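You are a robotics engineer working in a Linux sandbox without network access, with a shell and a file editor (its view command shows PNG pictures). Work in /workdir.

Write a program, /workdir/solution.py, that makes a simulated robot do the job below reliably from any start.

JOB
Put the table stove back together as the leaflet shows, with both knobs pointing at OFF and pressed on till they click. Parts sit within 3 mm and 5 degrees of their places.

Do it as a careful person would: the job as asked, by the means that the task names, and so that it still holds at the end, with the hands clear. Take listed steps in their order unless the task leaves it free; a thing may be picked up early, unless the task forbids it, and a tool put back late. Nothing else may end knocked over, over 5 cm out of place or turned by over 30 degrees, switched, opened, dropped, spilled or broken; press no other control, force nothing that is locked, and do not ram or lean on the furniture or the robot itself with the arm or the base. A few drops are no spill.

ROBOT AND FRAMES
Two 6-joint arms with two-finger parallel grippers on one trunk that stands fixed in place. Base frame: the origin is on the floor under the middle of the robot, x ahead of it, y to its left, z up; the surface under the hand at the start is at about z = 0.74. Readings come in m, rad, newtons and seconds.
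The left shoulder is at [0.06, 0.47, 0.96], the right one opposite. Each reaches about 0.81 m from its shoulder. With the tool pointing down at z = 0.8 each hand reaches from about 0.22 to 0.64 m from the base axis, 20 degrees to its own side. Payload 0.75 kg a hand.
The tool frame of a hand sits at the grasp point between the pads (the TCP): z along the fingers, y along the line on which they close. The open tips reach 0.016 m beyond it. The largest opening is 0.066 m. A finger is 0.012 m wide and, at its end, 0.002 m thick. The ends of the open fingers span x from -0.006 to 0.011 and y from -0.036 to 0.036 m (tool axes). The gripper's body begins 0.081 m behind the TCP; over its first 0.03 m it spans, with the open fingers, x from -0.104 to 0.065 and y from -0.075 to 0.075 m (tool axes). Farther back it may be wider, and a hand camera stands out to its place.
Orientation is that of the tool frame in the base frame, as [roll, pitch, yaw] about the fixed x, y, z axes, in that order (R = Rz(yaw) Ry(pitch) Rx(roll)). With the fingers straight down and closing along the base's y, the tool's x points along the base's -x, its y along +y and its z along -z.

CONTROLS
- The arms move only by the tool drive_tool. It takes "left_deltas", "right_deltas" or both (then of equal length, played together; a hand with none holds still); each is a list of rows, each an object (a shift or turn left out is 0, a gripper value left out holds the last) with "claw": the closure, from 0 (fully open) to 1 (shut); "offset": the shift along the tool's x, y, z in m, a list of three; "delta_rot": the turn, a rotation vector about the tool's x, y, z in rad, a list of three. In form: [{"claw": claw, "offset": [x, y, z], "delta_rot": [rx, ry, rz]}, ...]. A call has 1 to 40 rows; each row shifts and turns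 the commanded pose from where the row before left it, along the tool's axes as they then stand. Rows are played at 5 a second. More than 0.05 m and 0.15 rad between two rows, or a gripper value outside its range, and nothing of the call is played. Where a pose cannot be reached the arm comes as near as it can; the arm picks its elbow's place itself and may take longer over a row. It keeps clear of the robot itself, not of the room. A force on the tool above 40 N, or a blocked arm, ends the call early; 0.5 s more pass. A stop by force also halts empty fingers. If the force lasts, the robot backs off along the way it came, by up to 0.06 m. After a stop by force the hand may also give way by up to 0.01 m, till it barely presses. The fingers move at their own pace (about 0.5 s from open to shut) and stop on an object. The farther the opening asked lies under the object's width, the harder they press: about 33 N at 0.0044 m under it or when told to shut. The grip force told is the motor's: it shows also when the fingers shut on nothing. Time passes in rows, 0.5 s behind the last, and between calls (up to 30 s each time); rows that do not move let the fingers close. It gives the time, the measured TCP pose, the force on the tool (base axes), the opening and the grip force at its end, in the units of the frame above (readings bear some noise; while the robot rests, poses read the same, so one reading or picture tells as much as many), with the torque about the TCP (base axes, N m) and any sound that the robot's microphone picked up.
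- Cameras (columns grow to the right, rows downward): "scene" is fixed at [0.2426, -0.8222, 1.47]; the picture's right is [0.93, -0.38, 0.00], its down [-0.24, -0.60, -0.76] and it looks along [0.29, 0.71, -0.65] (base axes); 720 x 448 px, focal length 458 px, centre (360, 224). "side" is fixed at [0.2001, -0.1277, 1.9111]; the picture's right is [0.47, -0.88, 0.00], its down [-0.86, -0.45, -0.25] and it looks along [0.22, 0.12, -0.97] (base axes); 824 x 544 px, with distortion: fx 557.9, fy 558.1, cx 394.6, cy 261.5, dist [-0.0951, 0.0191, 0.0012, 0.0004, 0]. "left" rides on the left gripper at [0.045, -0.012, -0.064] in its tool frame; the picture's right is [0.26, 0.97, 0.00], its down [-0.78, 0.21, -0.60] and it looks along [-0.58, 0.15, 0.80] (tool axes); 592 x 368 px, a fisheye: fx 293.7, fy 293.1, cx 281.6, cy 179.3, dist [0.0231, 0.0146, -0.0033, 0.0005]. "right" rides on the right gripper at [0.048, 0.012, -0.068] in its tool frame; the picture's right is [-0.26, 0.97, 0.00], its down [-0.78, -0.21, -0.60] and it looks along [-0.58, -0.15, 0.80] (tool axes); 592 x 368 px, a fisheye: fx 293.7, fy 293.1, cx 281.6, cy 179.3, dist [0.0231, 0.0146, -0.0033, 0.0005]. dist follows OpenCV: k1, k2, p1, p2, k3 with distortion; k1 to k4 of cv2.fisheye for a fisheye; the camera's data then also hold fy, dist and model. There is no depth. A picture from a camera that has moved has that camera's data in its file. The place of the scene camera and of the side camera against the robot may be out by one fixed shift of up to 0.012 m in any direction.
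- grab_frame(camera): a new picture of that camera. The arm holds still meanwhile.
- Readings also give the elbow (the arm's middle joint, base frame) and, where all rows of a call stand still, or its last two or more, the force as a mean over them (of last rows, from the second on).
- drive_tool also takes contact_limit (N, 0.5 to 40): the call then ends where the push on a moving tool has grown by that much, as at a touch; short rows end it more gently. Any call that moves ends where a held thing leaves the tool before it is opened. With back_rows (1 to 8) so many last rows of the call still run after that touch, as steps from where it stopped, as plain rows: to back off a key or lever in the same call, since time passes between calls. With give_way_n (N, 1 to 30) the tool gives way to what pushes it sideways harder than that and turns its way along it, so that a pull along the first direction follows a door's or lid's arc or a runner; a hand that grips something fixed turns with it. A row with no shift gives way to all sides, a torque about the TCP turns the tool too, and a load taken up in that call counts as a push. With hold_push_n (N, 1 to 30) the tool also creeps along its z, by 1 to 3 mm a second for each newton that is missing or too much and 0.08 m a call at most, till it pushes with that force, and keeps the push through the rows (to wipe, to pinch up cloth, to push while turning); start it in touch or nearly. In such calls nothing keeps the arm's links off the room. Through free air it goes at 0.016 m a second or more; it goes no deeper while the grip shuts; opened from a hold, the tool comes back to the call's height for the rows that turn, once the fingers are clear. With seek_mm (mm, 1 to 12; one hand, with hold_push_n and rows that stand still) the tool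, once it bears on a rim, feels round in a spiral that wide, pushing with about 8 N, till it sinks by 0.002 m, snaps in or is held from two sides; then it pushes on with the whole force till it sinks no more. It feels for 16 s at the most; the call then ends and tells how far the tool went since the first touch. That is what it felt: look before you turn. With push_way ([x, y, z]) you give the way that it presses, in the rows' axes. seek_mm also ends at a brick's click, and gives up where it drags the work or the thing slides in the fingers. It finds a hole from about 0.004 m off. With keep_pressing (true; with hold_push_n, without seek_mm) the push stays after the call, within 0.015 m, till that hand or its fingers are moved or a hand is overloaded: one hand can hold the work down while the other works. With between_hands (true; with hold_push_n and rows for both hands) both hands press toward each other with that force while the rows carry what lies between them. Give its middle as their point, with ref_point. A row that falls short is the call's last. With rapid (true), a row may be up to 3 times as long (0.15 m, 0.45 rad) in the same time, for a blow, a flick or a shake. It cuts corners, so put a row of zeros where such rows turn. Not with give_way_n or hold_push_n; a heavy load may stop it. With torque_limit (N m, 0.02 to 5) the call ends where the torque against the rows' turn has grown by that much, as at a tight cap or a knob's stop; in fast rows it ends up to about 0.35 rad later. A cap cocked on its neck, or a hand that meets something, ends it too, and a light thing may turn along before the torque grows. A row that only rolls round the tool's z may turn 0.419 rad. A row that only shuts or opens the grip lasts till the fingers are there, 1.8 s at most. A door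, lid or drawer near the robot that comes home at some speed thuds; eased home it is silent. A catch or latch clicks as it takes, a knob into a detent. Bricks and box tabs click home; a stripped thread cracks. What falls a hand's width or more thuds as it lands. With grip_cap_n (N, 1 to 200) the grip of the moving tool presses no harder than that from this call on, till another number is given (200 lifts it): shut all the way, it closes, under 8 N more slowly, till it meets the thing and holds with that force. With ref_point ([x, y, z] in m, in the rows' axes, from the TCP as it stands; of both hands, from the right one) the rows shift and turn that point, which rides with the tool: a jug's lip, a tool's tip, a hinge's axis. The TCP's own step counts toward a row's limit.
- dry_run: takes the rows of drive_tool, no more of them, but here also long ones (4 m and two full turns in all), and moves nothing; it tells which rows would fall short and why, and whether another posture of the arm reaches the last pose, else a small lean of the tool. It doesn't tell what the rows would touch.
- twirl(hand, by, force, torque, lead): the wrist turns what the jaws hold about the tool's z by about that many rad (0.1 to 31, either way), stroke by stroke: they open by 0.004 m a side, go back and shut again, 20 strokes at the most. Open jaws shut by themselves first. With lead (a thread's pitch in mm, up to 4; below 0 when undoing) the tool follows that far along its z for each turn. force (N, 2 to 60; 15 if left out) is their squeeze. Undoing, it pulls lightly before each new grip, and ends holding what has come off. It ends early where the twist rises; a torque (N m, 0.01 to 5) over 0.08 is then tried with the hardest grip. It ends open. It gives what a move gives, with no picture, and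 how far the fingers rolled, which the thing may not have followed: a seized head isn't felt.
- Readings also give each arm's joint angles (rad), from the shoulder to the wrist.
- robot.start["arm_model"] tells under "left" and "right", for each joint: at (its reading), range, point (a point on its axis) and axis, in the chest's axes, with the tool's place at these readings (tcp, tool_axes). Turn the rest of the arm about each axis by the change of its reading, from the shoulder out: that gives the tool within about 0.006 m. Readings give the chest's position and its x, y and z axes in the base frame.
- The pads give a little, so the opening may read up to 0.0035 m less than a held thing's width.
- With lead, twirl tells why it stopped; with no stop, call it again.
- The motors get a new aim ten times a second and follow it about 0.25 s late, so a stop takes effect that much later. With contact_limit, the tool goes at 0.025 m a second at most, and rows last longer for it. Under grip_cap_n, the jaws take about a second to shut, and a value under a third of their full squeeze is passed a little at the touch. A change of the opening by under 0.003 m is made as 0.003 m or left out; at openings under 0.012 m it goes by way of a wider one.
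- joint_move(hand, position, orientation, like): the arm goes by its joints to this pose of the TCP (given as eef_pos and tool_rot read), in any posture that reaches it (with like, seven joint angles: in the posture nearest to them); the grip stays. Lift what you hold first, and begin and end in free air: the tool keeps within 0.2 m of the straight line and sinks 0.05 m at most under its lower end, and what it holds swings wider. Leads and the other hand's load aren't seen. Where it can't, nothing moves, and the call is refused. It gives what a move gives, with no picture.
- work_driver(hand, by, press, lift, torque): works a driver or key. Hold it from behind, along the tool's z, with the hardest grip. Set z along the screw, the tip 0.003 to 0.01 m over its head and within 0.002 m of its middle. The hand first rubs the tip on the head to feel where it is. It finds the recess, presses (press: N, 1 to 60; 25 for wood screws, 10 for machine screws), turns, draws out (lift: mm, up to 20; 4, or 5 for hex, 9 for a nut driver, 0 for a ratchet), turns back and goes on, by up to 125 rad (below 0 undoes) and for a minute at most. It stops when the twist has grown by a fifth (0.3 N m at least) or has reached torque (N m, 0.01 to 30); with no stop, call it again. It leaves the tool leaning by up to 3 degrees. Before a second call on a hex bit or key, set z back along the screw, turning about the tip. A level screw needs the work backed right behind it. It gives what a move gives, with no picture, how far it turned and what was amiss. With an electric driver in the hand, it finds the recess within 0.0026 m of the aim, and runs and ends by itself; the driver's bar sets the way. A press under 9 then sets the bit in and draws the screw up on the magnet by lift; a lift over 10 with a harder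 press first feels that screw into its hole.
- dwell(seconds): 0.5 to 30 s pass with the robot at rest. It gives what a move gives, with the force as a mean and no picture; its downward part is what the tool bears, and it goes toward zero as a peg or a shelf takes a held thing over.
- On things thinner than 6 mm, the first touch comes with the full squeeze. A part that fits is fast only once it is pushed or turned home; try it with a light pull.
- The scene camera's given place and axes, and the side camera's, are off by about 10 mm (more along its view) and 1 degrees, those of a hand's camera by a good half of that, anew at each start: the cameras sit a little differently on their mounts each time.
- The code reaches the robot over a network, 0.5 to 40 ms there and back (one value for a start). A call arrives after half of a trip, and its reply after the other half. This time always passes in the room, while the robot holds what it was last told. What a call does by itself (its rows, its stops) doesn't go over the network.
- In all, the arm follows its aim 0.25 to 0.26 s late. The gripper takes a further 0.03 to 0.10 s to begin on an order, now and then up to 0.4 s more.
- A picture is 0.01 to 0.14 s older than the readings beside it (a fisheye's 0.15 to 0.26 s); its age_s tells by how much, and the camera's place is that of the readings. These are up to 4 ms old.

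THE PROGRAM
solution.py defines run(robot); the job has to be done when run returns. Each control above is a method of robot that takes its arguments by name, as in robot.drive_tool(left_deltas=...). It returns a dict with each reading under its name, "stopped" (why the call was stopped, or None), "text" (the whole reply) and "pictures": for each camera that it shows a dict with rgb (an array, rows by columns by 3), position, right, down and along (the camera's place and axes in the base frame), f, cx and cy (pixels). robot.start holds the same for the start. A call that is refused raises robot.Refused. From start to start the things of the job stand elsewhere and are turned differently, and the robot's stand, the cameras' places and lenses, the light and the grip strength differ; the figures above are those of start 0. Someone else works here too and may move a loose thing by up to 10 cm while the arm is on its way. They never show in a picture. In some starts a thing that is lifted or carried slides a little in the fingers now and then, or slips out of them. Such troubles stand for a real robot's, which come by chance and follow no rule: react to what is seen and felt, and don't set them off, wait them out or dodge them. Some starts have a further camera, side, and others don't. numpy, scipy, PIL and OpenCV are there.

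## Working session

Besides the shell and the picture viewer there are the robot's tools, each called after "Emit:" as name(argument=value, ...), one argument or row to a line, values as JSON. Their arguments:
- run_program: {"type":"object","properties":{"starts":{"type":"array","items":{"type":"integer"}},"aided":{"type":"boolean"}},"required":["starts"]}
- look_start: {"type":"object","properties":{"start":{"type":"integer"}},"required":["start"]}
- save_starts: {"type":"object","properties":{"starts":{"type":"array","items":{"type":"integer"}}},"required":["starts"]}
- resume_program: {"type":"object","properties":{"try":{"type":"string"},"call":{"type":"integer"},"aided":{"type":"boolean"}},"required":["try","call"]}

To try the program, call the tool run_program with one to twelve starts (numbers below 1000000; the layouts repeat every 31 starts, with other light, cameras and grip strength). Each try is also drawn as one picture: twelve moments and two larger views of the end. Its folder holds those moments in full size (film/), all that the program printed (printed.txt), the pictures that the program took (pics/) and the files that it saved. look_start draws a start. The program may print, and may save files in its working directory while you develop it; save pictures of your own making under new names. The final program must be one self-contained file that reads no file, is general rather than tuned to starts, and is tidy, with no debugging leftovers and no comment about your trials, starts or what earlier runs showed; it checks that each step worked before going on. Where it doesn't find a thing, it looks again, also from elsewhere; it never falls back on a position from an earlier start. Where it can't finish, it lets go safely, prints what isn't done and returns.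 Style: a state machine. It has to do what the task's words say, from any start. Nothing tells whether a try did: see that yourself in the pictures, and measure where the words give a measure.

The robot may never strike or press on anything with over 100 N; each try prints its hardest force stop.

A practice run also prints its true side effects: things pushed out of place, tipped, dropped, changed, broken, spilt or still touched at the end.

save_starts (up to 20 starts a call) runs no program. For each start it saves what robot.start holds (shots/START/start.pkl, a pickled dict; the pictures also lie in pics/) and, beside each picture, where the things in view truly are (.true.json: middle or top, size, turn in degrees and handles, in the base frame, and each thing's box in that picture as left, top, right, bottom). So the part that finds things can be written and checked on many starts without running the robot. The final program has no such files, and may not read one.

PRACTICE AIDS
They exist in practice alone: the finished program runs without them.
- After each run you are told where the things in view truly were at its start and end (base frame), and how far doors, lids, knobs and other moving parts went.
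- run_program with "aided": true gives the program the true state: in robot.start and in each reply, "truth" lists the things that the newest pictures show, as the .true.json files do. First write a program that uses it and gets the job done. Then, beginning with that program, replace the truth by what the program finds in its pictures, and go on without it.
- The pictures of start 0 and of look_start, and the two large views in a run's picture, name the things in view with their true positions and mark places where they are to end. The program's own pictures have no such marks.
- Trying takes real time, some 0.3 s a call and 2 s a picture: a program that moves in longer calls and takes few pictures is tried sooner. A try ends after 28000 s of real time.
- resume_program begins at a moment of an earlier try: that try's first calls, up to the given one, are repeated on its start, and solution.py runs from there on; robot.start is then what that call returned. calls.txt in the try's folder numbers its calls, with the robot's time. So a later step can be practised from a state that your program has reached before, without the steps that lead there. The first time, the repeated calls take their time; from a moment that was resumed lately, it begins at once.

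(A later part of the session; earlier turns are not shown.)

```bash
cd /workdir/dev; cat p4_things.py p5_arm.py
```

```text
# ---------------------------------------------------------------------------
# The stove and its parts. The stove's frame lies in the middle of its top,
# x pointing to OFF; a part's frame lies in the middle of its foot.
# ---------------------------------------------------------------------------

TABLE_Z, BOARD_Z, STOVE_Z = 0.740, 0.748, 0.808
WELLS = {'left': (25.2, 122.4), 'right': (25.2, -122.4)}
SPINDLES = {'left': (-96.8, 33.1), 'right': (-96.8, -33.1)}
JET_RADII = {'left': 7.3, 'right': 9.4}


def stove_shape(filled=()):
    """filled names the sides whose well has got its bowl."""
    shape = Shape()
    shape.mark([(-130, -235), (130, -235), (130, 235), (-130, 235)], 0, (14, 24, 14, 24), ANY)
    for side, (x, y) in SPINDLES.items():
        shape.mark([(-78, y - 1.2), (-55.4, y - 1.2), (-55.4, y + 1.2), (-78, y + 1.2)], 0, (5, 1, 5, 1), DARK)
        shape.cylinder(2.7, 0, 15.5, 6, GOLD, centre=(x, y), ends=(1,))
        shape.cylinder(JET_RADII[side], -10, 2.4, 10, GOLD, centre=WELLS[side], ends=(1,))
        if side not in filled:
            shape.circle(66.55, -0.45, 48, 1, DARK, DARK, centre=WELLS[side])
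    return shape


def bowl_shape():
    shape = Shape()
    shape.circle(75, 18.6, 72, 1, ANY, ANY)
    shape.circle(63.1, 18.6, 56, 1, ANY, ANY, wall=-1)
    shape.circle(21, 2, 24, 1, ANY, ANY, wall=-1)
    return shape


def burner_shape(radius):
    shape = Shape()
    shape.cylinder(radius, 30, 41, 40, GOLD, fillet=0.2)
    shape.cylinder(17, 0, 30, 24, ANY, ends=(-1,), fillet=1)
    shape.circle(13.45, 41, 20, 1, ANY, wall=-1)
    return shape


def cap_shape(radius):
    shape = Shape()
    shape.cylinder(radius, 6.5, 14, 48, DARK, fillet=2)
    return shape


def support_shape():
    shape = Shape()
    for facing, z in ((1, 7.1), (-1, 0)):
        shape.circle(87, z, 56, facing, DARK)
        shape.circle(82.1, z, 56, facing, DARK, wall=-1)
    corners = [(37.4, 31.8), (80.9, 26), (80.9, 9), (86.8, 9), (86.8, 34), (83, 38), (37.4, 37)]
    for k in range(4):
        shape.plate(corners, (6, 3, 0, 4, 0, 7, 1), 4.7, k * math.pi / 2, DARK)
    return shape


def knob_shape():
    shape = Shape()
    shape.cylinder(17, 0, 18, 36, DARK, fillet=1.5)
    shape.mark([(2.4, -1.5), (14.6, -1.5), (14.6, 1.5), (2.4, 1.5)], 29, (6, 2, 6, 2), LIGHT)
    return shape


PAD = np.array([4.5, 0, 12]) * MM
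ALL_TURNS = np.array([pose(axes=rot_z(k * DEG)) for k in range(0, 360, 10)])


def tool_axes(heading, lean=0.0, roll=0.0):
    """Fingers down, leaning toward the heading, with the camera under the leaning hand."""
    return rot_z(heading) @ rot_y(-lean) @ rot_x(roll) @ np.diag([-1.0, 1.0, -1.0])


def grasp_at(point, heading, lean, roll=0.0):
    """The tool's pose with its pads at the point."""
    axes = tool_axes(heading, lean, roll)
    return pose(np.array(point) * MM - axes @ PAD, axes)


def leaning_grasps(most, point_at, headings=(0,)):
    """Grasps (as the part is taken, as it is set down, cost) that lean more and more."""
    grasps = []
    for heading, lean in itertools.product(headings, np.arange(0, most + 1, 5) * DEG):
        grasp = grasp_at(point_at(lean), heading, lean)
        grasps.append((grasp, grasp, 0.3 * lean + 0.6 * lean ** 2))
    return grasps


def bowl_grasps():
    """One finger deep inside the wall and one under the flange: the bowl hangs between three points."""
    grasps = []
    for side, take, give in itertools.product((1, -1), (25, 30), (30, 35, 40)):
        grasps.append((grasp_at((0, -61.0 - 0.04 * (take - 25), 11.6 + 0.1 * (take - 25)), (1 - side) * math.pi / 2, 0, side * take * DEG),
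                       grasp_at((0, -61.0, 13.5), (1 - side) * math.pi / 2, 0, side * give * DEG),
                       0.02 * (take - 25) + 0.02 * abs(give - 35)))
    return grasps


class Kind:
    """What is known of a kind of part (sizes in mm).

    profile: the radii and heights of its hull. tilts: the ways in which it rests, in degrees.
    repeat: the turn about its axis that leaves it the same, 0 where it is round.
    widths: the openings at which it is held. opening: the opening with which the hand goes over it.
    mouth, seat: the heights of its foot over the stove where it first meets it and where it is home."""

    def __init__(self, name, shape, profile, tilts, repeat, grasps, widths, opening, mouth, seat):
        self.name, self.shape, self.profile = name, shape, np.array(profile) * MM
        self.radius, self.height = self.profile.max(0)
        self.hull = np.array([rot_z(k * math.pi / 6) @ [r, 0, z] for r, z in self.profile for k in range(12)])
        self.middle = self.height / 2 * UP
        self.tilts, self.repeat = np.array(tilts) * DEG, repeat * DEG
        self.turns = ALL_TURNS[::repeat // 10 or 1]
        self.takes, self.gives, self.costs = (np.array(column) for column in zip(*grasps))
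        self.widths, self.opening = np.array(widths) * MM, opening * MM
        self.mouth, self.seat = mouth * MM, seat * MM

    def resting(self, spot, axes):
        """The part's frame when it rests so turned, its middle over a spot on a level face."""
        place = pose(spot - axes @ self.middle * [1, 1, 0], axes)
        return shifted(place, -(self.hull @ axes[2]).min() * UP)

    def postures(self, spot):
        """The part resting over a spot in all the ways that it can."""
        yaws = np.arange(0, self.repeat, 15 * DEG) if self.repeat else [0]
        return [self.resting(spot, rot_z(way) @ rot_y(tilt) @ rot_z(yaw)) for tilt in self.tilts
                for way in np.arange(0, 360, 20 if tilt else 360) * DEG for yaw in (yaws[::6] if tilt else yaws)]


def burner_kind(size, radius):
    lying = math.atan2(30, radius - 17) / DEG
    return Kind(size + ' burner', burner_shape(radius), [(17, 0), (radius, 30), (radius, 41)],
                (0, 16, lying - 14, lying), 0, leaning_grasps(90, lambda lean: (0, 0, 35.5)),
                (2 * radius - 4, 2 * radius + 1.5), 66, 3, -27)


def cap_kind(size, radius):
    return Kind(size + ' cap', cap_shape(radius), [(12, 0), (radius, 6.5), (radius, 14)],
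                (0, math.atan2(6.5, radius - 11) / DEG), 0,
                leaning_grasps(55, lambda lean: (0, 0, 7 + 4 * math.cos(lean) + 5 * math.sin(lean))),
                (2 * radius - 4, 2 * radius + 1.5), 66, 14, 7.5)


BOWL = Kind('drip bowl', bowl_shape(), [(45, 0), (75, 16.6), (75, 18.6)], (0,), 0, bowl_grasps(), (0.6, 15), 22, 10, -16.6)
BURNERS = {'left': burner_kind('small', 23), 'right': burner_kind('large', 29)}
CAPS = {'left': cap_kind('small', 23), 'right': cap_kind('large', 29)}
SUPPORT = Kind('pan support', support_shape(), [(87, 0), (87, 38)], (0,), 90,
               leaning_grasps(50, lambda lean: (-48, 0, 33)), (2.5, 7), 26, 8, 0)
KNOB = Kind('knob', knob_shape(), [(17, 0), (17, 29)], (0,), 360,
            leaning_grasps(45, lambda lean: (0, 0, 19.5 + 4 * math.cos(lean) + 5 * math.sin(lean)), (0, math.pi)),
            (6, 11), 26, 16, 1.5)


class Part:
    """A part, the side on which it belongs, and its place in the room (None while that is unknown)."""

    def __init__(self, kind, side):
        self.kind, self.side = kind, side
        self.place, self.last_seen = None, None
        self.seated, self.clicked, self.tries = False, False, 0

    def __str__(self):
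        return f'{self.side} {self.kind.name}'

    def start(self):
        """The part's frame for a grasp: level if it is nearly so, and, if it is round, with a level y axis."""
        axes = self.place[:3, :3]
        if self.kind.radius < 0.04 and tilt_of(self.place) < 7 * DEG:
            axes = levelled(self.place)[:3, :3]
        if not self.kind.repeat:
            tilted = tilt_of(pose(axes=axes)) > 7 * DEG
            axes = swing(UP, axes[:, 2]) @ rot_z(math.atan2(axes[1, 2], axes[0, 2]) if tilted else 0)
        top = self.kind.height * UP
        return pose(apply(self.place, top) - axes @ top, axes)

    def seat(self, stove):
        x, y = (SPINDLES if self.kind is KNOB else WELLS)[self.side]
        return stove @ pose((x * MM, y * MM, self.kind.seat), rot_z(45 * DEG if self.kind is SUPPORT else 0))


def parts_in_order():
    steps = ({'left': BOWL, 'right': BOWL}, BURNERS, CAPS, {'left': SUPPORT, 'right': SUPPORT}, {'left': KNOB, 'right': KNOB})
    return [Part(kind, side) for step in steps for side, kind in step.items()]


# ---------------------------------------------------------------------------
# The arms
# ---------------------------------------------------------------------------

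SHOULDERS = {'left': np.array([0.06, 0.47, 0.96]), 'right': np.array([0.06, -0.47, 0.96])}
UPPER_ARM, FOREARM, HAND = np.array([0.06, 0.0, 0.3]), 0.3, 0.1997
FULL_OPENING = 0.066
JOINT_LOW = np.array([-2.9, -1.7, 0.3, -2.9, 0.12, -2.9])
JOINT_HIGH = np.array([2.9, 1.17, 2.7, 2.9, 2.1, 2.9])
# Friction: the idle way of a joint's command when it reverses, and the least jump that the joint makes.
JOINT_PLAY = np.array([9, 21, 9, 1, 0, 6]) * 0.001
JOINT_JUMP = np.array([2.5, 4, 6, 7, 7, 9]) * 0.001
# Joint zeros, shift and tilt of the arm's foot, shift and turn of the hand: how far each may be out.
ERROR_SIZES = np.array([0.035] * 6 + [0.006] * 3 + [0.007] * 2 + [0.001] * 3 + [0.003] * 3)


def forward(joints):
    """The tool's pose, from the shoulder."""
    upper = rot_z(joints[0]) @ rot_y(joints[1])
    lower = upper @ rot_y(joints[2])
    axes = lower @ rot_z(joints[3]) @ rot_y(joints[4]) @ rot_z(joints[5])
    return pose(upper @ UPPER_ARM + FOREARM * lower[:, 2] + HAND * axes[:, 2], axes)


def backward(frames):
    """The joint angles for tool poses, from the shoulder. Out of reach, the elbow is straight."""
    axes = frames[..., :3, :3]
    x, y, z = np.moveaxis(frames[..., :3, 3] - HAND * axes[..., 2], -1, 0)
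    upper, crook = norm(UPPER_ARM), math.atan2(UPPER_ARM[0], UPPER_ARM[2])
    bend = np.arccos(np.clip((x * x + y * y + z * z - upper ** 2 - FOREARM ** 2) / (2 * upper * FOREARM), -1, 1))
    rise = np.arctan2(np.hypot(x, y), z) - np.arctan2(FOREARM * np.sin(bend), upper + FOREARM * np.cos(bend))
    turn, pitch = np.arctan2(y, x), rise + bend
    along = np.stack([np.cos(turn) * np.sin(pitch), np.sin(turn) * np.sin(pitch), np.cos(pitch)], -1)
    across = np.stack([-np.sin(turn), np.cos(turn), 0 * turn], -1)
    wrist = np.stack([np.cross(across, along), across, along], -2) @ axes
    return np.stack([turn, rise - crook, bend + crook, np.arctan2(wrist[..., 1, 2], wrist[..., 0, 2]),
                     np.arccos(np.clip(wrist[..., 2, 2], -1, 1)), np.arctan2(wrist[..., 2, 1], -wrist[..., 2, 0])], -1)


class Arm:
    """One arm. Its readings are corrected by the fitted errors, and its commands lead by the joints' friction."""

    def __init__(self, robot, name):
        self.robot, self.name = robot, name
        self.set_errors(np.zeros(len(ERROR_SIZES)))
        self.read(robot.start)
        self.command = self.joints.copy()
        self.ways = np.zeros(6)
        self.home = pose([0.3, SHOULDERS[name][1], 1.03], tool_axes(0))
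        camera = View(robot.start['pictures'][name], self.opening).camera
        self.told_mount = self.mount = inverse(forward(self.joints)) @ shifted(camera, -SHOULDERS[name])

    def set_errors(self, errors):
        self.errors = errors
        self.foot = pose(SHOULDERS[self.name] + errors[6:9], rot([*errors[9:11], 0]))
        self.hand = nudged(np.eye(4), errors[11:])

    def tool_at(self, joints):
        return self.foot @ forward(joints + self.errors[:6]) @ self.hand

    def joints_for(self, tools):
        return backward(inverse(self.foot) @ tools @ inverse(self.hand)) - self.errors[:6]

    def freedom(self, tools):
        """How far the joints stay from their limits, from a straight elbow and from a straight wrist."""
        joints = self.joints_for(tools)
        return np.minimum(joints - JOINT_LOW - np.maximum(-self.errors[:6], 0), JOINT_HIGH - joints).min(-1)

    @property
    def tool(self):
        return self.tool_at(self.joints)

    def read(self, reply):
        axes = Rotation.from_euler('xyz', reply[self.name + '_tool_rot']).as_matrix()
        self.joints = backward(pose(np.array(reply[self.name + '_eef_pos']) - SHOULDERS[self.name], axes))
        self.opening = reply[self.name + '_grip_width']
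        self.squeeze = reply[self.name + '_gripper_force']
        self.force = np.array(reply[self.name + '_contact_force'])
        self.reply = reply

    def drive(self, rows, **options):
        self.read(self.robot.drive_tool(**{self.name + '_deltas': rows}, **options))
        if self.reply['stopped']:
            self.command, self.ways = self.joints.copy(), np.zeros(6)
        return not self.reply['stopped']

    def follow(self, path, **options):
        """Passes through the joint angles of the path, one a row. Tells whether the arm went unhindered."""
        expected, rows = self.joints.copy(), []
        for joints in path:
            moves = abs(joints - expected) > 0.6 * JOINT_JUMP
            ways = np.where(moves, np.sign(joints - expected), self.ways)
            command = self.command + moves * (joints - expected) + (ways - self.ways) * JOINT_PLAY / 2
            command = np.clip(command, JOINT_LOW - 0.07, JOINT_HIGH + 0.03)
            step = difference(forward(self.command), forward(command))
            pieces = int(max(norm(step[:3]) / 0.049, norm(step[3:]) / 0.149)) + 1
            rows += [{'offset': (rot(-step[3:] * k / pieces) @ step[:3] / pieces).tolist(),
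                      'delta_rot': (step[3:] / pieces).tolist()} for k in range(pieces)]
            self.command, self.ways, expected = command, ways, np.where(moves, joints, expected)
        rows.append({'offset': [0, 0, 0]})
        return all(self.drive(rows[first:first + 40], **options) for first in range(0, len(rows), 40))

    def sweep(self, joints, **options):
        """Goes to the joint angles by the joints, with a soft start and a soft end."""
        start = self.joints
        tools = [forward(start + share * (joints - start)) for share in np.linspace(0, 1, 9)]
        steps = np.array([difference(a, b) for a, b in zip(tools, tools[1:])])
        count = 2 + int(8 * max(np.linalg.norm(steps[:, :3], axis=1).max() / 0.028,
                                np.linalg.norm(steps[:, 3:], axis=1).max() / 0.09, abs(joints - start).max() / 0.8))
        shares = (1 - np.cos(np.linspace(0, math.pi, count + 1)[1:])) / 2
        return self.follow(start + shares[:, None] * (joints - start), **options)

    def glide(self, target, pace=0.012, **options):
        """Goes to the pose in a straight line."""
        start = self.tool
        step = difference(start, target)
        count = 1 + int(max(norm(step[:3]), norm(step[3:]) * 0.2) / pace)
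        tools = np.array([blend(start, target, (k + 1) / count) for k in range(count)])
        return self.freedom(tools).min() > -0.07 and self.follow(self.joints_for(tools), **options)

    def miss(self, target, point, joints):
        """How far a point of the tool lies from its target, and how far the tool is turned from it."""
        tool = self.tool_at(joints)
        return np.concatenate([apply(target, point) - apply(tool, point), rotvec(target[:3, :3] @ tool[:3, :3].T)])

    def settle(self, target, point, slack, tries=10):
        """Corrects the pose in free air, by the joints whose jumps suit best, till it is within the slack."""
        for _ in range(tries):
            miss = self.miss(target, point, self.joints) / slack
            if norm(miss) < 1:
                return True
            gains = np.stack([miss - self.miss(target, point, self.joints + 1e-4 * e) / slack for e in np.eye(6)], 1) / 1e-4
            scatter = ((gains * JOINT_JUMP * 0.4) ** 2).sum(0)
            best, choice = miss @ miss, None
            for used in np.array(list(itertools.product((0, 1), repeat=6))[1:], bool):
                turns = np.zeros(6)
                turns[used] = np.linalg.solve(gains[:, used].T @ gains[:, used] + 100 * np.eye(used.sum()), gains[:, used].T @ miss)
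                turns = np.sign(turns) * np.clip(abs(turns), JOINT_JUMP, 0.05)
                left = norm(miss - gains @ turns) ** 2 + scatter[used].sum()
                if left < best:
                    best, choice = left, turns
            if choice is None or not self.follow(self.joints + np.array([[0.6], [1]]) * choice):
                break
        return norm(self.miss(target, point, self.joints) / slack) < 2

    def grip(self, opening, **options):
        return self.drive([{'claw': min(max(1 - opening / FULL_OPENING, 0.0), 1.0)}], **options)

    def look(self):
        """A picture of the hand's camera, taken at rest."""
        self.read(self.robot.dwell(seconds=0.5))
        return self.view_of(self.robot.grab_frame(camera=self.name))

    def view_of(self, reply):
        view = View(reply['pictures'][self.name], self.opening)
        view.joints = backward(shifted(view.camera, -SHOULDERS[self.name]) @ inverse(self.told_mount))
        self.place_camera(view)
        return view

    def place_camera(self, view):
        view.camera = self.tool_at(view.joints) @ self.mount
        view.mask_fingers(self.mount)

    def find_mount(self, views):
        """Fits the camera's place on the hand to the fingers in the views."""
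        for view in views:
            view.camera, view.clear = np.eye(4), view.field
        told = inverse(self.told_mount)
        places = grid(told, span(0.012, 0.0015), span(0.012, 0.0015), span(0.02, 0.002))
        scores = sum(view.scan(Fingers.outline(view, told), places, 2) for view in views[:3])
        fits = [fit(views, Fingers, place, 0.006, 0.007, (6, 4, 3, 2, 2), told) for place in peaks(places, scores, 4, 0.003)]
        best = max(fits, key=lambda found: found.met, default=Fit(told))
        self.mount = inverse(best.place)
        for view in views:
            self.place_camera(view)
        return best.quality > 0.6
```

```bash
cd /workdir/dev; cat p6_room.py p7_find.py
```

```text
# ---------------------------------------------------------------------------
# The room: what stands where, and ways for the hands that keep clear of it
# ---------------------------------------------------------------------------

BODY_POINTS = np.array([(x, y, z) for z in (-81, -111) for x in np.linspace(-104, 65, 8) for y in np.linspace(-75, 75, 7)
                        if z == -81 or abs(y) == 75 or x in (-104, 65)]
                       + [(x, y, z) for x, z in ((38, -72), (58, -57)) for y in (-25, 0, 25)]
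                       + [(45 * math.cos(k), 45 * math.sin(k), z) for z in (-155, -200) for k in range(6)]) * MM
GAZE_START, GAZE = np.array([0.0475, 0, -0.0675]), unit(np.array([-0.5, 0, 0.87]))
BACK = pose([0, 0, -0.022])
STANDS = [(-0.1, 0.19), (-0.1, 0.125), (-0.1, -0.125), (-0.1, -0.19)]


def finger_points(opening):
    depths = np.array([16, 10, 3, -5, -14, -24, -36, -50, -64]) * MM
    return np.concatenate([finger_corners(opening, side, depths).reshape(-1, 3) for side in (1, -1)])


def hand_points(opening):
    return np.vstack([BODY_POINTS, finger_points(opening)])


def carried(tools, points):
    """The points as each of the tool poses carries them."""
    return points @ tools[..., :3, :3].swapaxes(-1, -2) + tools[..., None, :3, 3]


def distance_to(frame, points, low, high, radius=None):
    """How far the points are from a box, or from a cylinder between two heights; below 0 inside it."""
    local = apply(inverse(frame), points)
    if radius is None:
        beyond = np.maximum(np.array(low) - local, local - np.array(high))
    else:
        beyond = np.stack([np.hypot(local[..., 0], local[..., 1]) - radius,
                           np.maximum(low - local[..., 2], local[..., 2] - high)], -1)
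    return np.linalg.norm(np.maximum(beyond, 0), axis=-1) + np.minimum(beyond.max(-1), 0)


def shortage(value, wanted, least):
    """A cost: 0 from the wanted value on, 1 at the least that will do, and very high below that."""
    share = np.maximum(wanted - value, 0) / (wanted - least)
    return share ** 2 + 100 * np.maximum(share - 1, 0)


class Plan:
    """The arm for a part, its tool in the part's frame, and that frame where it is taken and where it goes."""

    def __init__(self, cost, arm, take, give, start, goal, final):
        self.cost, self.arm, self.take, self.give = cost, arm, take, give
        self.start, self.goal, self.final = start, goal, final


class Room:
    def __init__(self):
        self.stove = pose([0.58, 0, STOVE_Z])
        self.parts = parts_in_order()

    def gaps(self, points, ignored=None):
        """How far sets of points stay from the stove, its leaflet, the robot's deck and the parts."""
        gaps = [distance_to(self.stove, points, (-0.131, -0.236, -0.1), (0.131, 0.236, 0)),
                distance_to(self.stove, points, (0.16, -0.23, -0.1), (0.5, 0.23, 0.2)),
                distance_to(pose(), points, (-1, -1, 0), (0.18, 1, 0.835))]
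        gaps += [distance_to(part.place, points, 0, part.kind.height, part.kind.radius)
                 for part in self.parts if part.place is not None and part is not ignored]
        return np.min([gap.min(-1) for gap in gaps], 0)

    def clearance(self, points, ignored=None):
        """The same with the boards, and with what may lie on the table beyond them."""
        beyond = abs(apply(inverse(self.stove), points)[..., 1]) - 0.52
        floor = BOARD_Z + np.clip(beyond, 0, 0.045)
        return np.minimum(self.gaps(points, ignored), (points[..., 2] - floor).min(-1))

    def gaze(self, arm, aim, heading, lean, distance):
        """A safe pose near the wished one from which the hand's camera looks at the aim."""
        wishes = np.array(list(itertools.product(span(60 * DEG, 15 * DEG), np.arange(-10, 61, 5) * DEG, (0, 0.03, 0.07))))
        tools = np.array([pose(aim, tool_axes(heading + h, l)) @ pose(-GAZE_START - (distance + d) * GAZE) for h, l, d in wishes])
        costs = (abs(wishes - [0, lean, 0]) @ [1, 2, 5] + 3 * shortage(arm.freedom(tools), 0.25, 0.03)
                 + 3 * shortage(self.clearance(carried(tools, hand_points(FULL_OPENING))), 0.045, 0.025))
        return tools[costs.argmin()] if costs.min() < 8 else None

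    def route(self, arm, target, load):
        """The joint angles to pass on the lowest way to the target that keeps hand and load clear."""
        points = np.vstack([hand_points(arm.opening), load])
        ends = np.array([arm.tool, target])
        wanted = min(0.02, self.clearance(carried(ends, points)).min() - 0.003)
        best, most = None, -math.inf
        for height, middle in itertools.product((0, 0.86, 0.89, 0.92, 0.96, 1.0, 1.05), ([], [arm.home])):
            raised = [shifted(end, max(height - end[2, 3], 0) * UP) for end in ends]
            stops = np.clip(arm.joints_for(np.array([raised[0], *middle, raised[1], target])), JOINT_LOW, JOINT_HIGH)
            tools = [arm.tool_at(a + share * (b - a)) for a, b in zip([arm.joints, *stops], stops)
                     for share in np.linspace(0, 1, 2 + int(abs(b - a).max() / 0.04))]
            room = self.clearance(carried(np.array(tools), points)).min() - (0.01 if middle and height < 1.05 else 0)
            if room > most:
                best, most = stops, room
            if room >= wanted:
                break
        return best if most > min(wanted, 0.002) else None

    def hand_cost(self, arm, tools, part):
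        """How awkward the tool poses are for the arm, and how near its body comes to things."""
        joints = arm.joints_for(tools)
        return (shortage(arm.freedom(tools), 0.4, 0.0) + shortage(arm.freedom(tools @ BACK), 0.3, 0.0)
                + 0.1 * abs(joints[..., 3]) + 0.04 * abs(joints[..., 5])
                + shortage(self.clearance(carried(tools, BODY_POINTS), part), 0.03, 0.002))

    def take_cost(self, arm, part, starts):
        """The cost of each grasp on the part, for each of the frames by which it may be taken."""
        kind = part.kind
        tools = starts @ kind.takes[:, None]
        fingers = carried(tools, finger_points(kind.opening))
        floor = apply(part.place, kind.hull)[:, 2].min()
        return (self.hand_cost(arm, tools, part) + shortage(self.gaps(fingers, part), 0.012, -0.002)
                + shortage(fingers[..., 2].min(-1) - floor, 0.002, -0.001) + 2 * starts[:, 2, 1] ** 2)

    def goals(self, part):
        """The frames in which the part may be set down, with their costs: its seat, or a free spot on the stove."""
        goals = [(part.seat(self.stove) @ part.kind.turns, 0, True)]
        if tilt_of(part.start()) > 35 * DEG:
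            for x, y in STANDS:
                stand = self.stove @ pose([x, y, 0])
                if self.gaps(apply(stand, part.kind.hull) + 0.03 * UP, part) > 0.02 and (y > 0) == (part.side == 'left'):
                    goals.append((stand @ ALL_TURNS, 0.5 + 3 * (0.19 - abs(y)), False))
        return goals

    def plan(self, arms, part, near=None):
        """The best way to take the part and set it down; with near, rather one whose tool lies near that pose."""
        kind, plans = part.kind, []
        starts = part.start() @ kind.turns
        for arm in arms:
            takes = self.take_cost(arm, part, starts) + (0 if arm.name == part.side else 0.3)
            if near is not None:
                takes += 0.3 * np.linalg.norm((starts @ kind.takes[:, None] - near)[..., :3, :3], axis=(2, 3))
            for goals, extra, final in self.goals(part) if takes.min() < 5 else ():
                gives = self.hand_cost(arm, goals @ kind.gives[:, None], part)
                costs = kind.costs * (1 if final else 0.3) + takes.min(1) + gives.min(1) + extra
                k = costs.argmin()
                plans.append(Plan(costs[k], arm, kind.takes[k], kind.gives[k], starts[takes[k].argmin()],
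                                  goals[gives[k].argmin()], final))
        return min((plan for plan in plans if plan.cost < 8), key=lambda plan: plan.cost, default=None)


# ---------------------------------------------------------------------------
# Finding the stove, and the arms' errors from pictures of it
# ---------------------------------------------------------------------------

def search_stove(view, shape, guess, reach, turn):
    """The best fit of the stove within that reach and turn of a guess."""
    step = max(0.005, reach / 30)
    places = grid(guess, span(reach, step), span(reach, step), yaws=span(turn, 2.5 * DEG))
    outline = [column[::2] for column in shape.outline(view, guess)]
    starts = peaks(places, view.scan(outline, places, 4), 5, 0.012)
    fits = [fit([view], shape, place, 0.03, 0.07, (16, 12, 9, 7, 5, 3, 2, 2)) for place in starts]
    return max(fits, key=lambda found: found.met, default=Fit(guess))


def calibrate(arms, sightings, stove):
    """Sets the arms' errors so that all sightings (arm, joints, stove from the camera, its information)
    agree on one level stove, and gives that stove."""
    size = len(ERROR_SIZES)
    state = np.concatenate([arm.errors for arm in arms] + [stove[:2, 3], [yaw_of(stove)]])
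    stiffness = np.concatenate([1 / ERROR_SIZES ** 2 for _ in arms] + [np.zeros(3)])

    def adopt(values):
        for k, arm in enumerate(arms):
            arm.set_errors(values[k * size:(k + 1) * size])
        place = pose([*values[-3:-1], STOVE_Z], rot_z(values[-1]))
        return place, np.array([difference(place, arm.tool_at(joints) @ arm.mount @ seen)
                                for arm, joints, seen, _ in sightings])

    floor = np.diag([0.0004 ** 2] * 3 + [0.001 ** 2] * 3)
    weights = np.array([np.linalg.inv(0.5 * np.linalg.inv(sighting[3] + np.eye(6)) + floor) for sighting in sightings])
    trust = np.ones(len(sightings))
    for _ in range(5):
        misses = adopt(state)[1]
        gains = np.stack([adopt(state + 1e-6 * e)[1] - misses for e in np.eye(len(state))], -1) / 1e-6
        weighted = gains.swapaxes(1, 2) @ weights * trust[:, None, None]
        state = state - np.linalg.solve((weighted @ gains).sum(0) + np.diag(stiffness + 1e-6),
                                        (weighted @ misses[..., None]).sum(0)[:, 0] + stiffness * state)
        stove, misses = adopt(state)
        squares = np.einsum('ni,nij,nj->n', misses, weights, misses)
        trust = 1 / (1 + squares / 40)
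    return stove


# ---------------------------------------------------------------------------
# Finding the parts
# ---------------------------------------------------------------------------

def likely_places(views, shape, guesses, reach, step, rises=(0,)):
    """Places round the guesses, with their quick scores in the views."""
    places, scores = [], []
    for guess in guesses:
        places.append(grid(guess, span(reach, step), span(reach, step), rises))
        scores.append(np.zeros(len(places[-1])))
        for view in views:
            blur = min(max(round(0.6 * step * view.focal[0] / norm(guess[:3, 3] - view.camera[:3, 3])), 1.5), 4)
            outline = shape.outline(view, guess)
            scores[-1] += view.scan([column[::1 + len(column) // 70] for column in outline], places[-1], blur)
    return np.concatenate(places), np.concatenate(scores)


def best_fit(views, shape, guesses, reach, step, rises=(0,), shift=0.004, turn=0.08):
    """The best fit of the shape within that reach of one of the guesses."""
    places, scores = likely_places(views, shape, guesses, reach, step, rises)
    each = len(places) // len(guesses)
    tops = sorted((first + scores[first:first + each].argmax() for first in range(0, len(places), each)),
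                  key=lambda k: -scores[k])
    starts = list(places[tops[:3]]) + peaks(places, scores, 3, 2 * step)[1:]
    return max((fit(views, shape, start, shift, turn, (7, 5, 4, 3, 2, 2)) for start in starts), key=lambda found: found.score)


def ground(stove, point):
    """The spot under a point, on the stove or else between table and board."""
    x, y, _ = apply(inverse(stove), point)
    return np.array([*point[:2], STOVE_Z if abs(x) < 0.13 and abs(y) < 0.235 else (TABLE_Z + BOARD_Z) / 2])


def seeing(views, kind, place):
    """The views that show most of a part at that place, the nearest first."""
    hull = apply(place, kind.hull)
    distances = [norm(view.camera[:3, 3] - place[:3, 3]) for view in views]
    return [views[k] for k in np.argsort(distances)
            if distances[k] < 0.42 and views[k].sees(views[k].project(hull)).mean() > 0.5][:3]


def sightings(views, kind, stove, centre, reach):
    """The fits of a kind of part within that reach of a centre, wherever the views may show one."""
    tile, found, tried = 0.06, [], []
    spots = [ground(stove, place[:3, 3]) for place in grid(pose(centre), span(reach, tile), span(reach, tile))]
    spots = [spot for spot in spots if min(norm((spot - shoulder)[:2]) for shoulder in SHOULDERS.values()) < 0.82
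             and 0.18 < spot[0] and abs(apply(inverse(stove), spot)[1]) < 0.62]
    for view in views:
        guesses = [pose(spot) for spot in spots if seeing([view], kind, pose(spot))]
        seeds = peaks(*likely_places([view], kind.shape, guesses, tile / 2, 0.004), 3, 1.2 * kind.radius) if guesses else []
        for seed in seeds:
            if all(norm(seed[:3, 3] - other[:3, 3]) > 0.008 for other in tried):
                tried.append(seed)
                postures, around = kind.postures(seed[:3, 3]), 0.021 if len(kind.tilts) > 1 else 0.006
                first = best_fit([view], kind.shape, postures, around, 0.003, turn=0.15)
                if first.quality > 0.5:
                    found.append(closer_fit(seeing(views, kind, first.place) or [view], kind, stove, first.place))
    return found


def closer_fit(views, kind, stove, guess):
    """The best fit of a part close to a guess, resting in whichever way."""
    guesses = [guess] + kind.postures(ground(stove, apply(guess, kind.middle)))
    return best_fit(views, kind.shape, guesses, 0.008, 0.002, (-0.003, 0.003), 0.005, 0.12)


def overlap(kind, place, other):
    """Whether a part of that kind at that place would stand where another part stands."""
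    if other.place is None or other.seated and kind is not other.kind:
        return False
    apart = norm((apply(place, kind.middle) - apply(other.place, other.kind.middle))[:2])
    if SUPPORT in (kind, other.kind) and min(kind.radius, other.kind.radius) < 0.04:
        return False
    return apart < 0.7 * (kind.radius + other.kind.radius)
```

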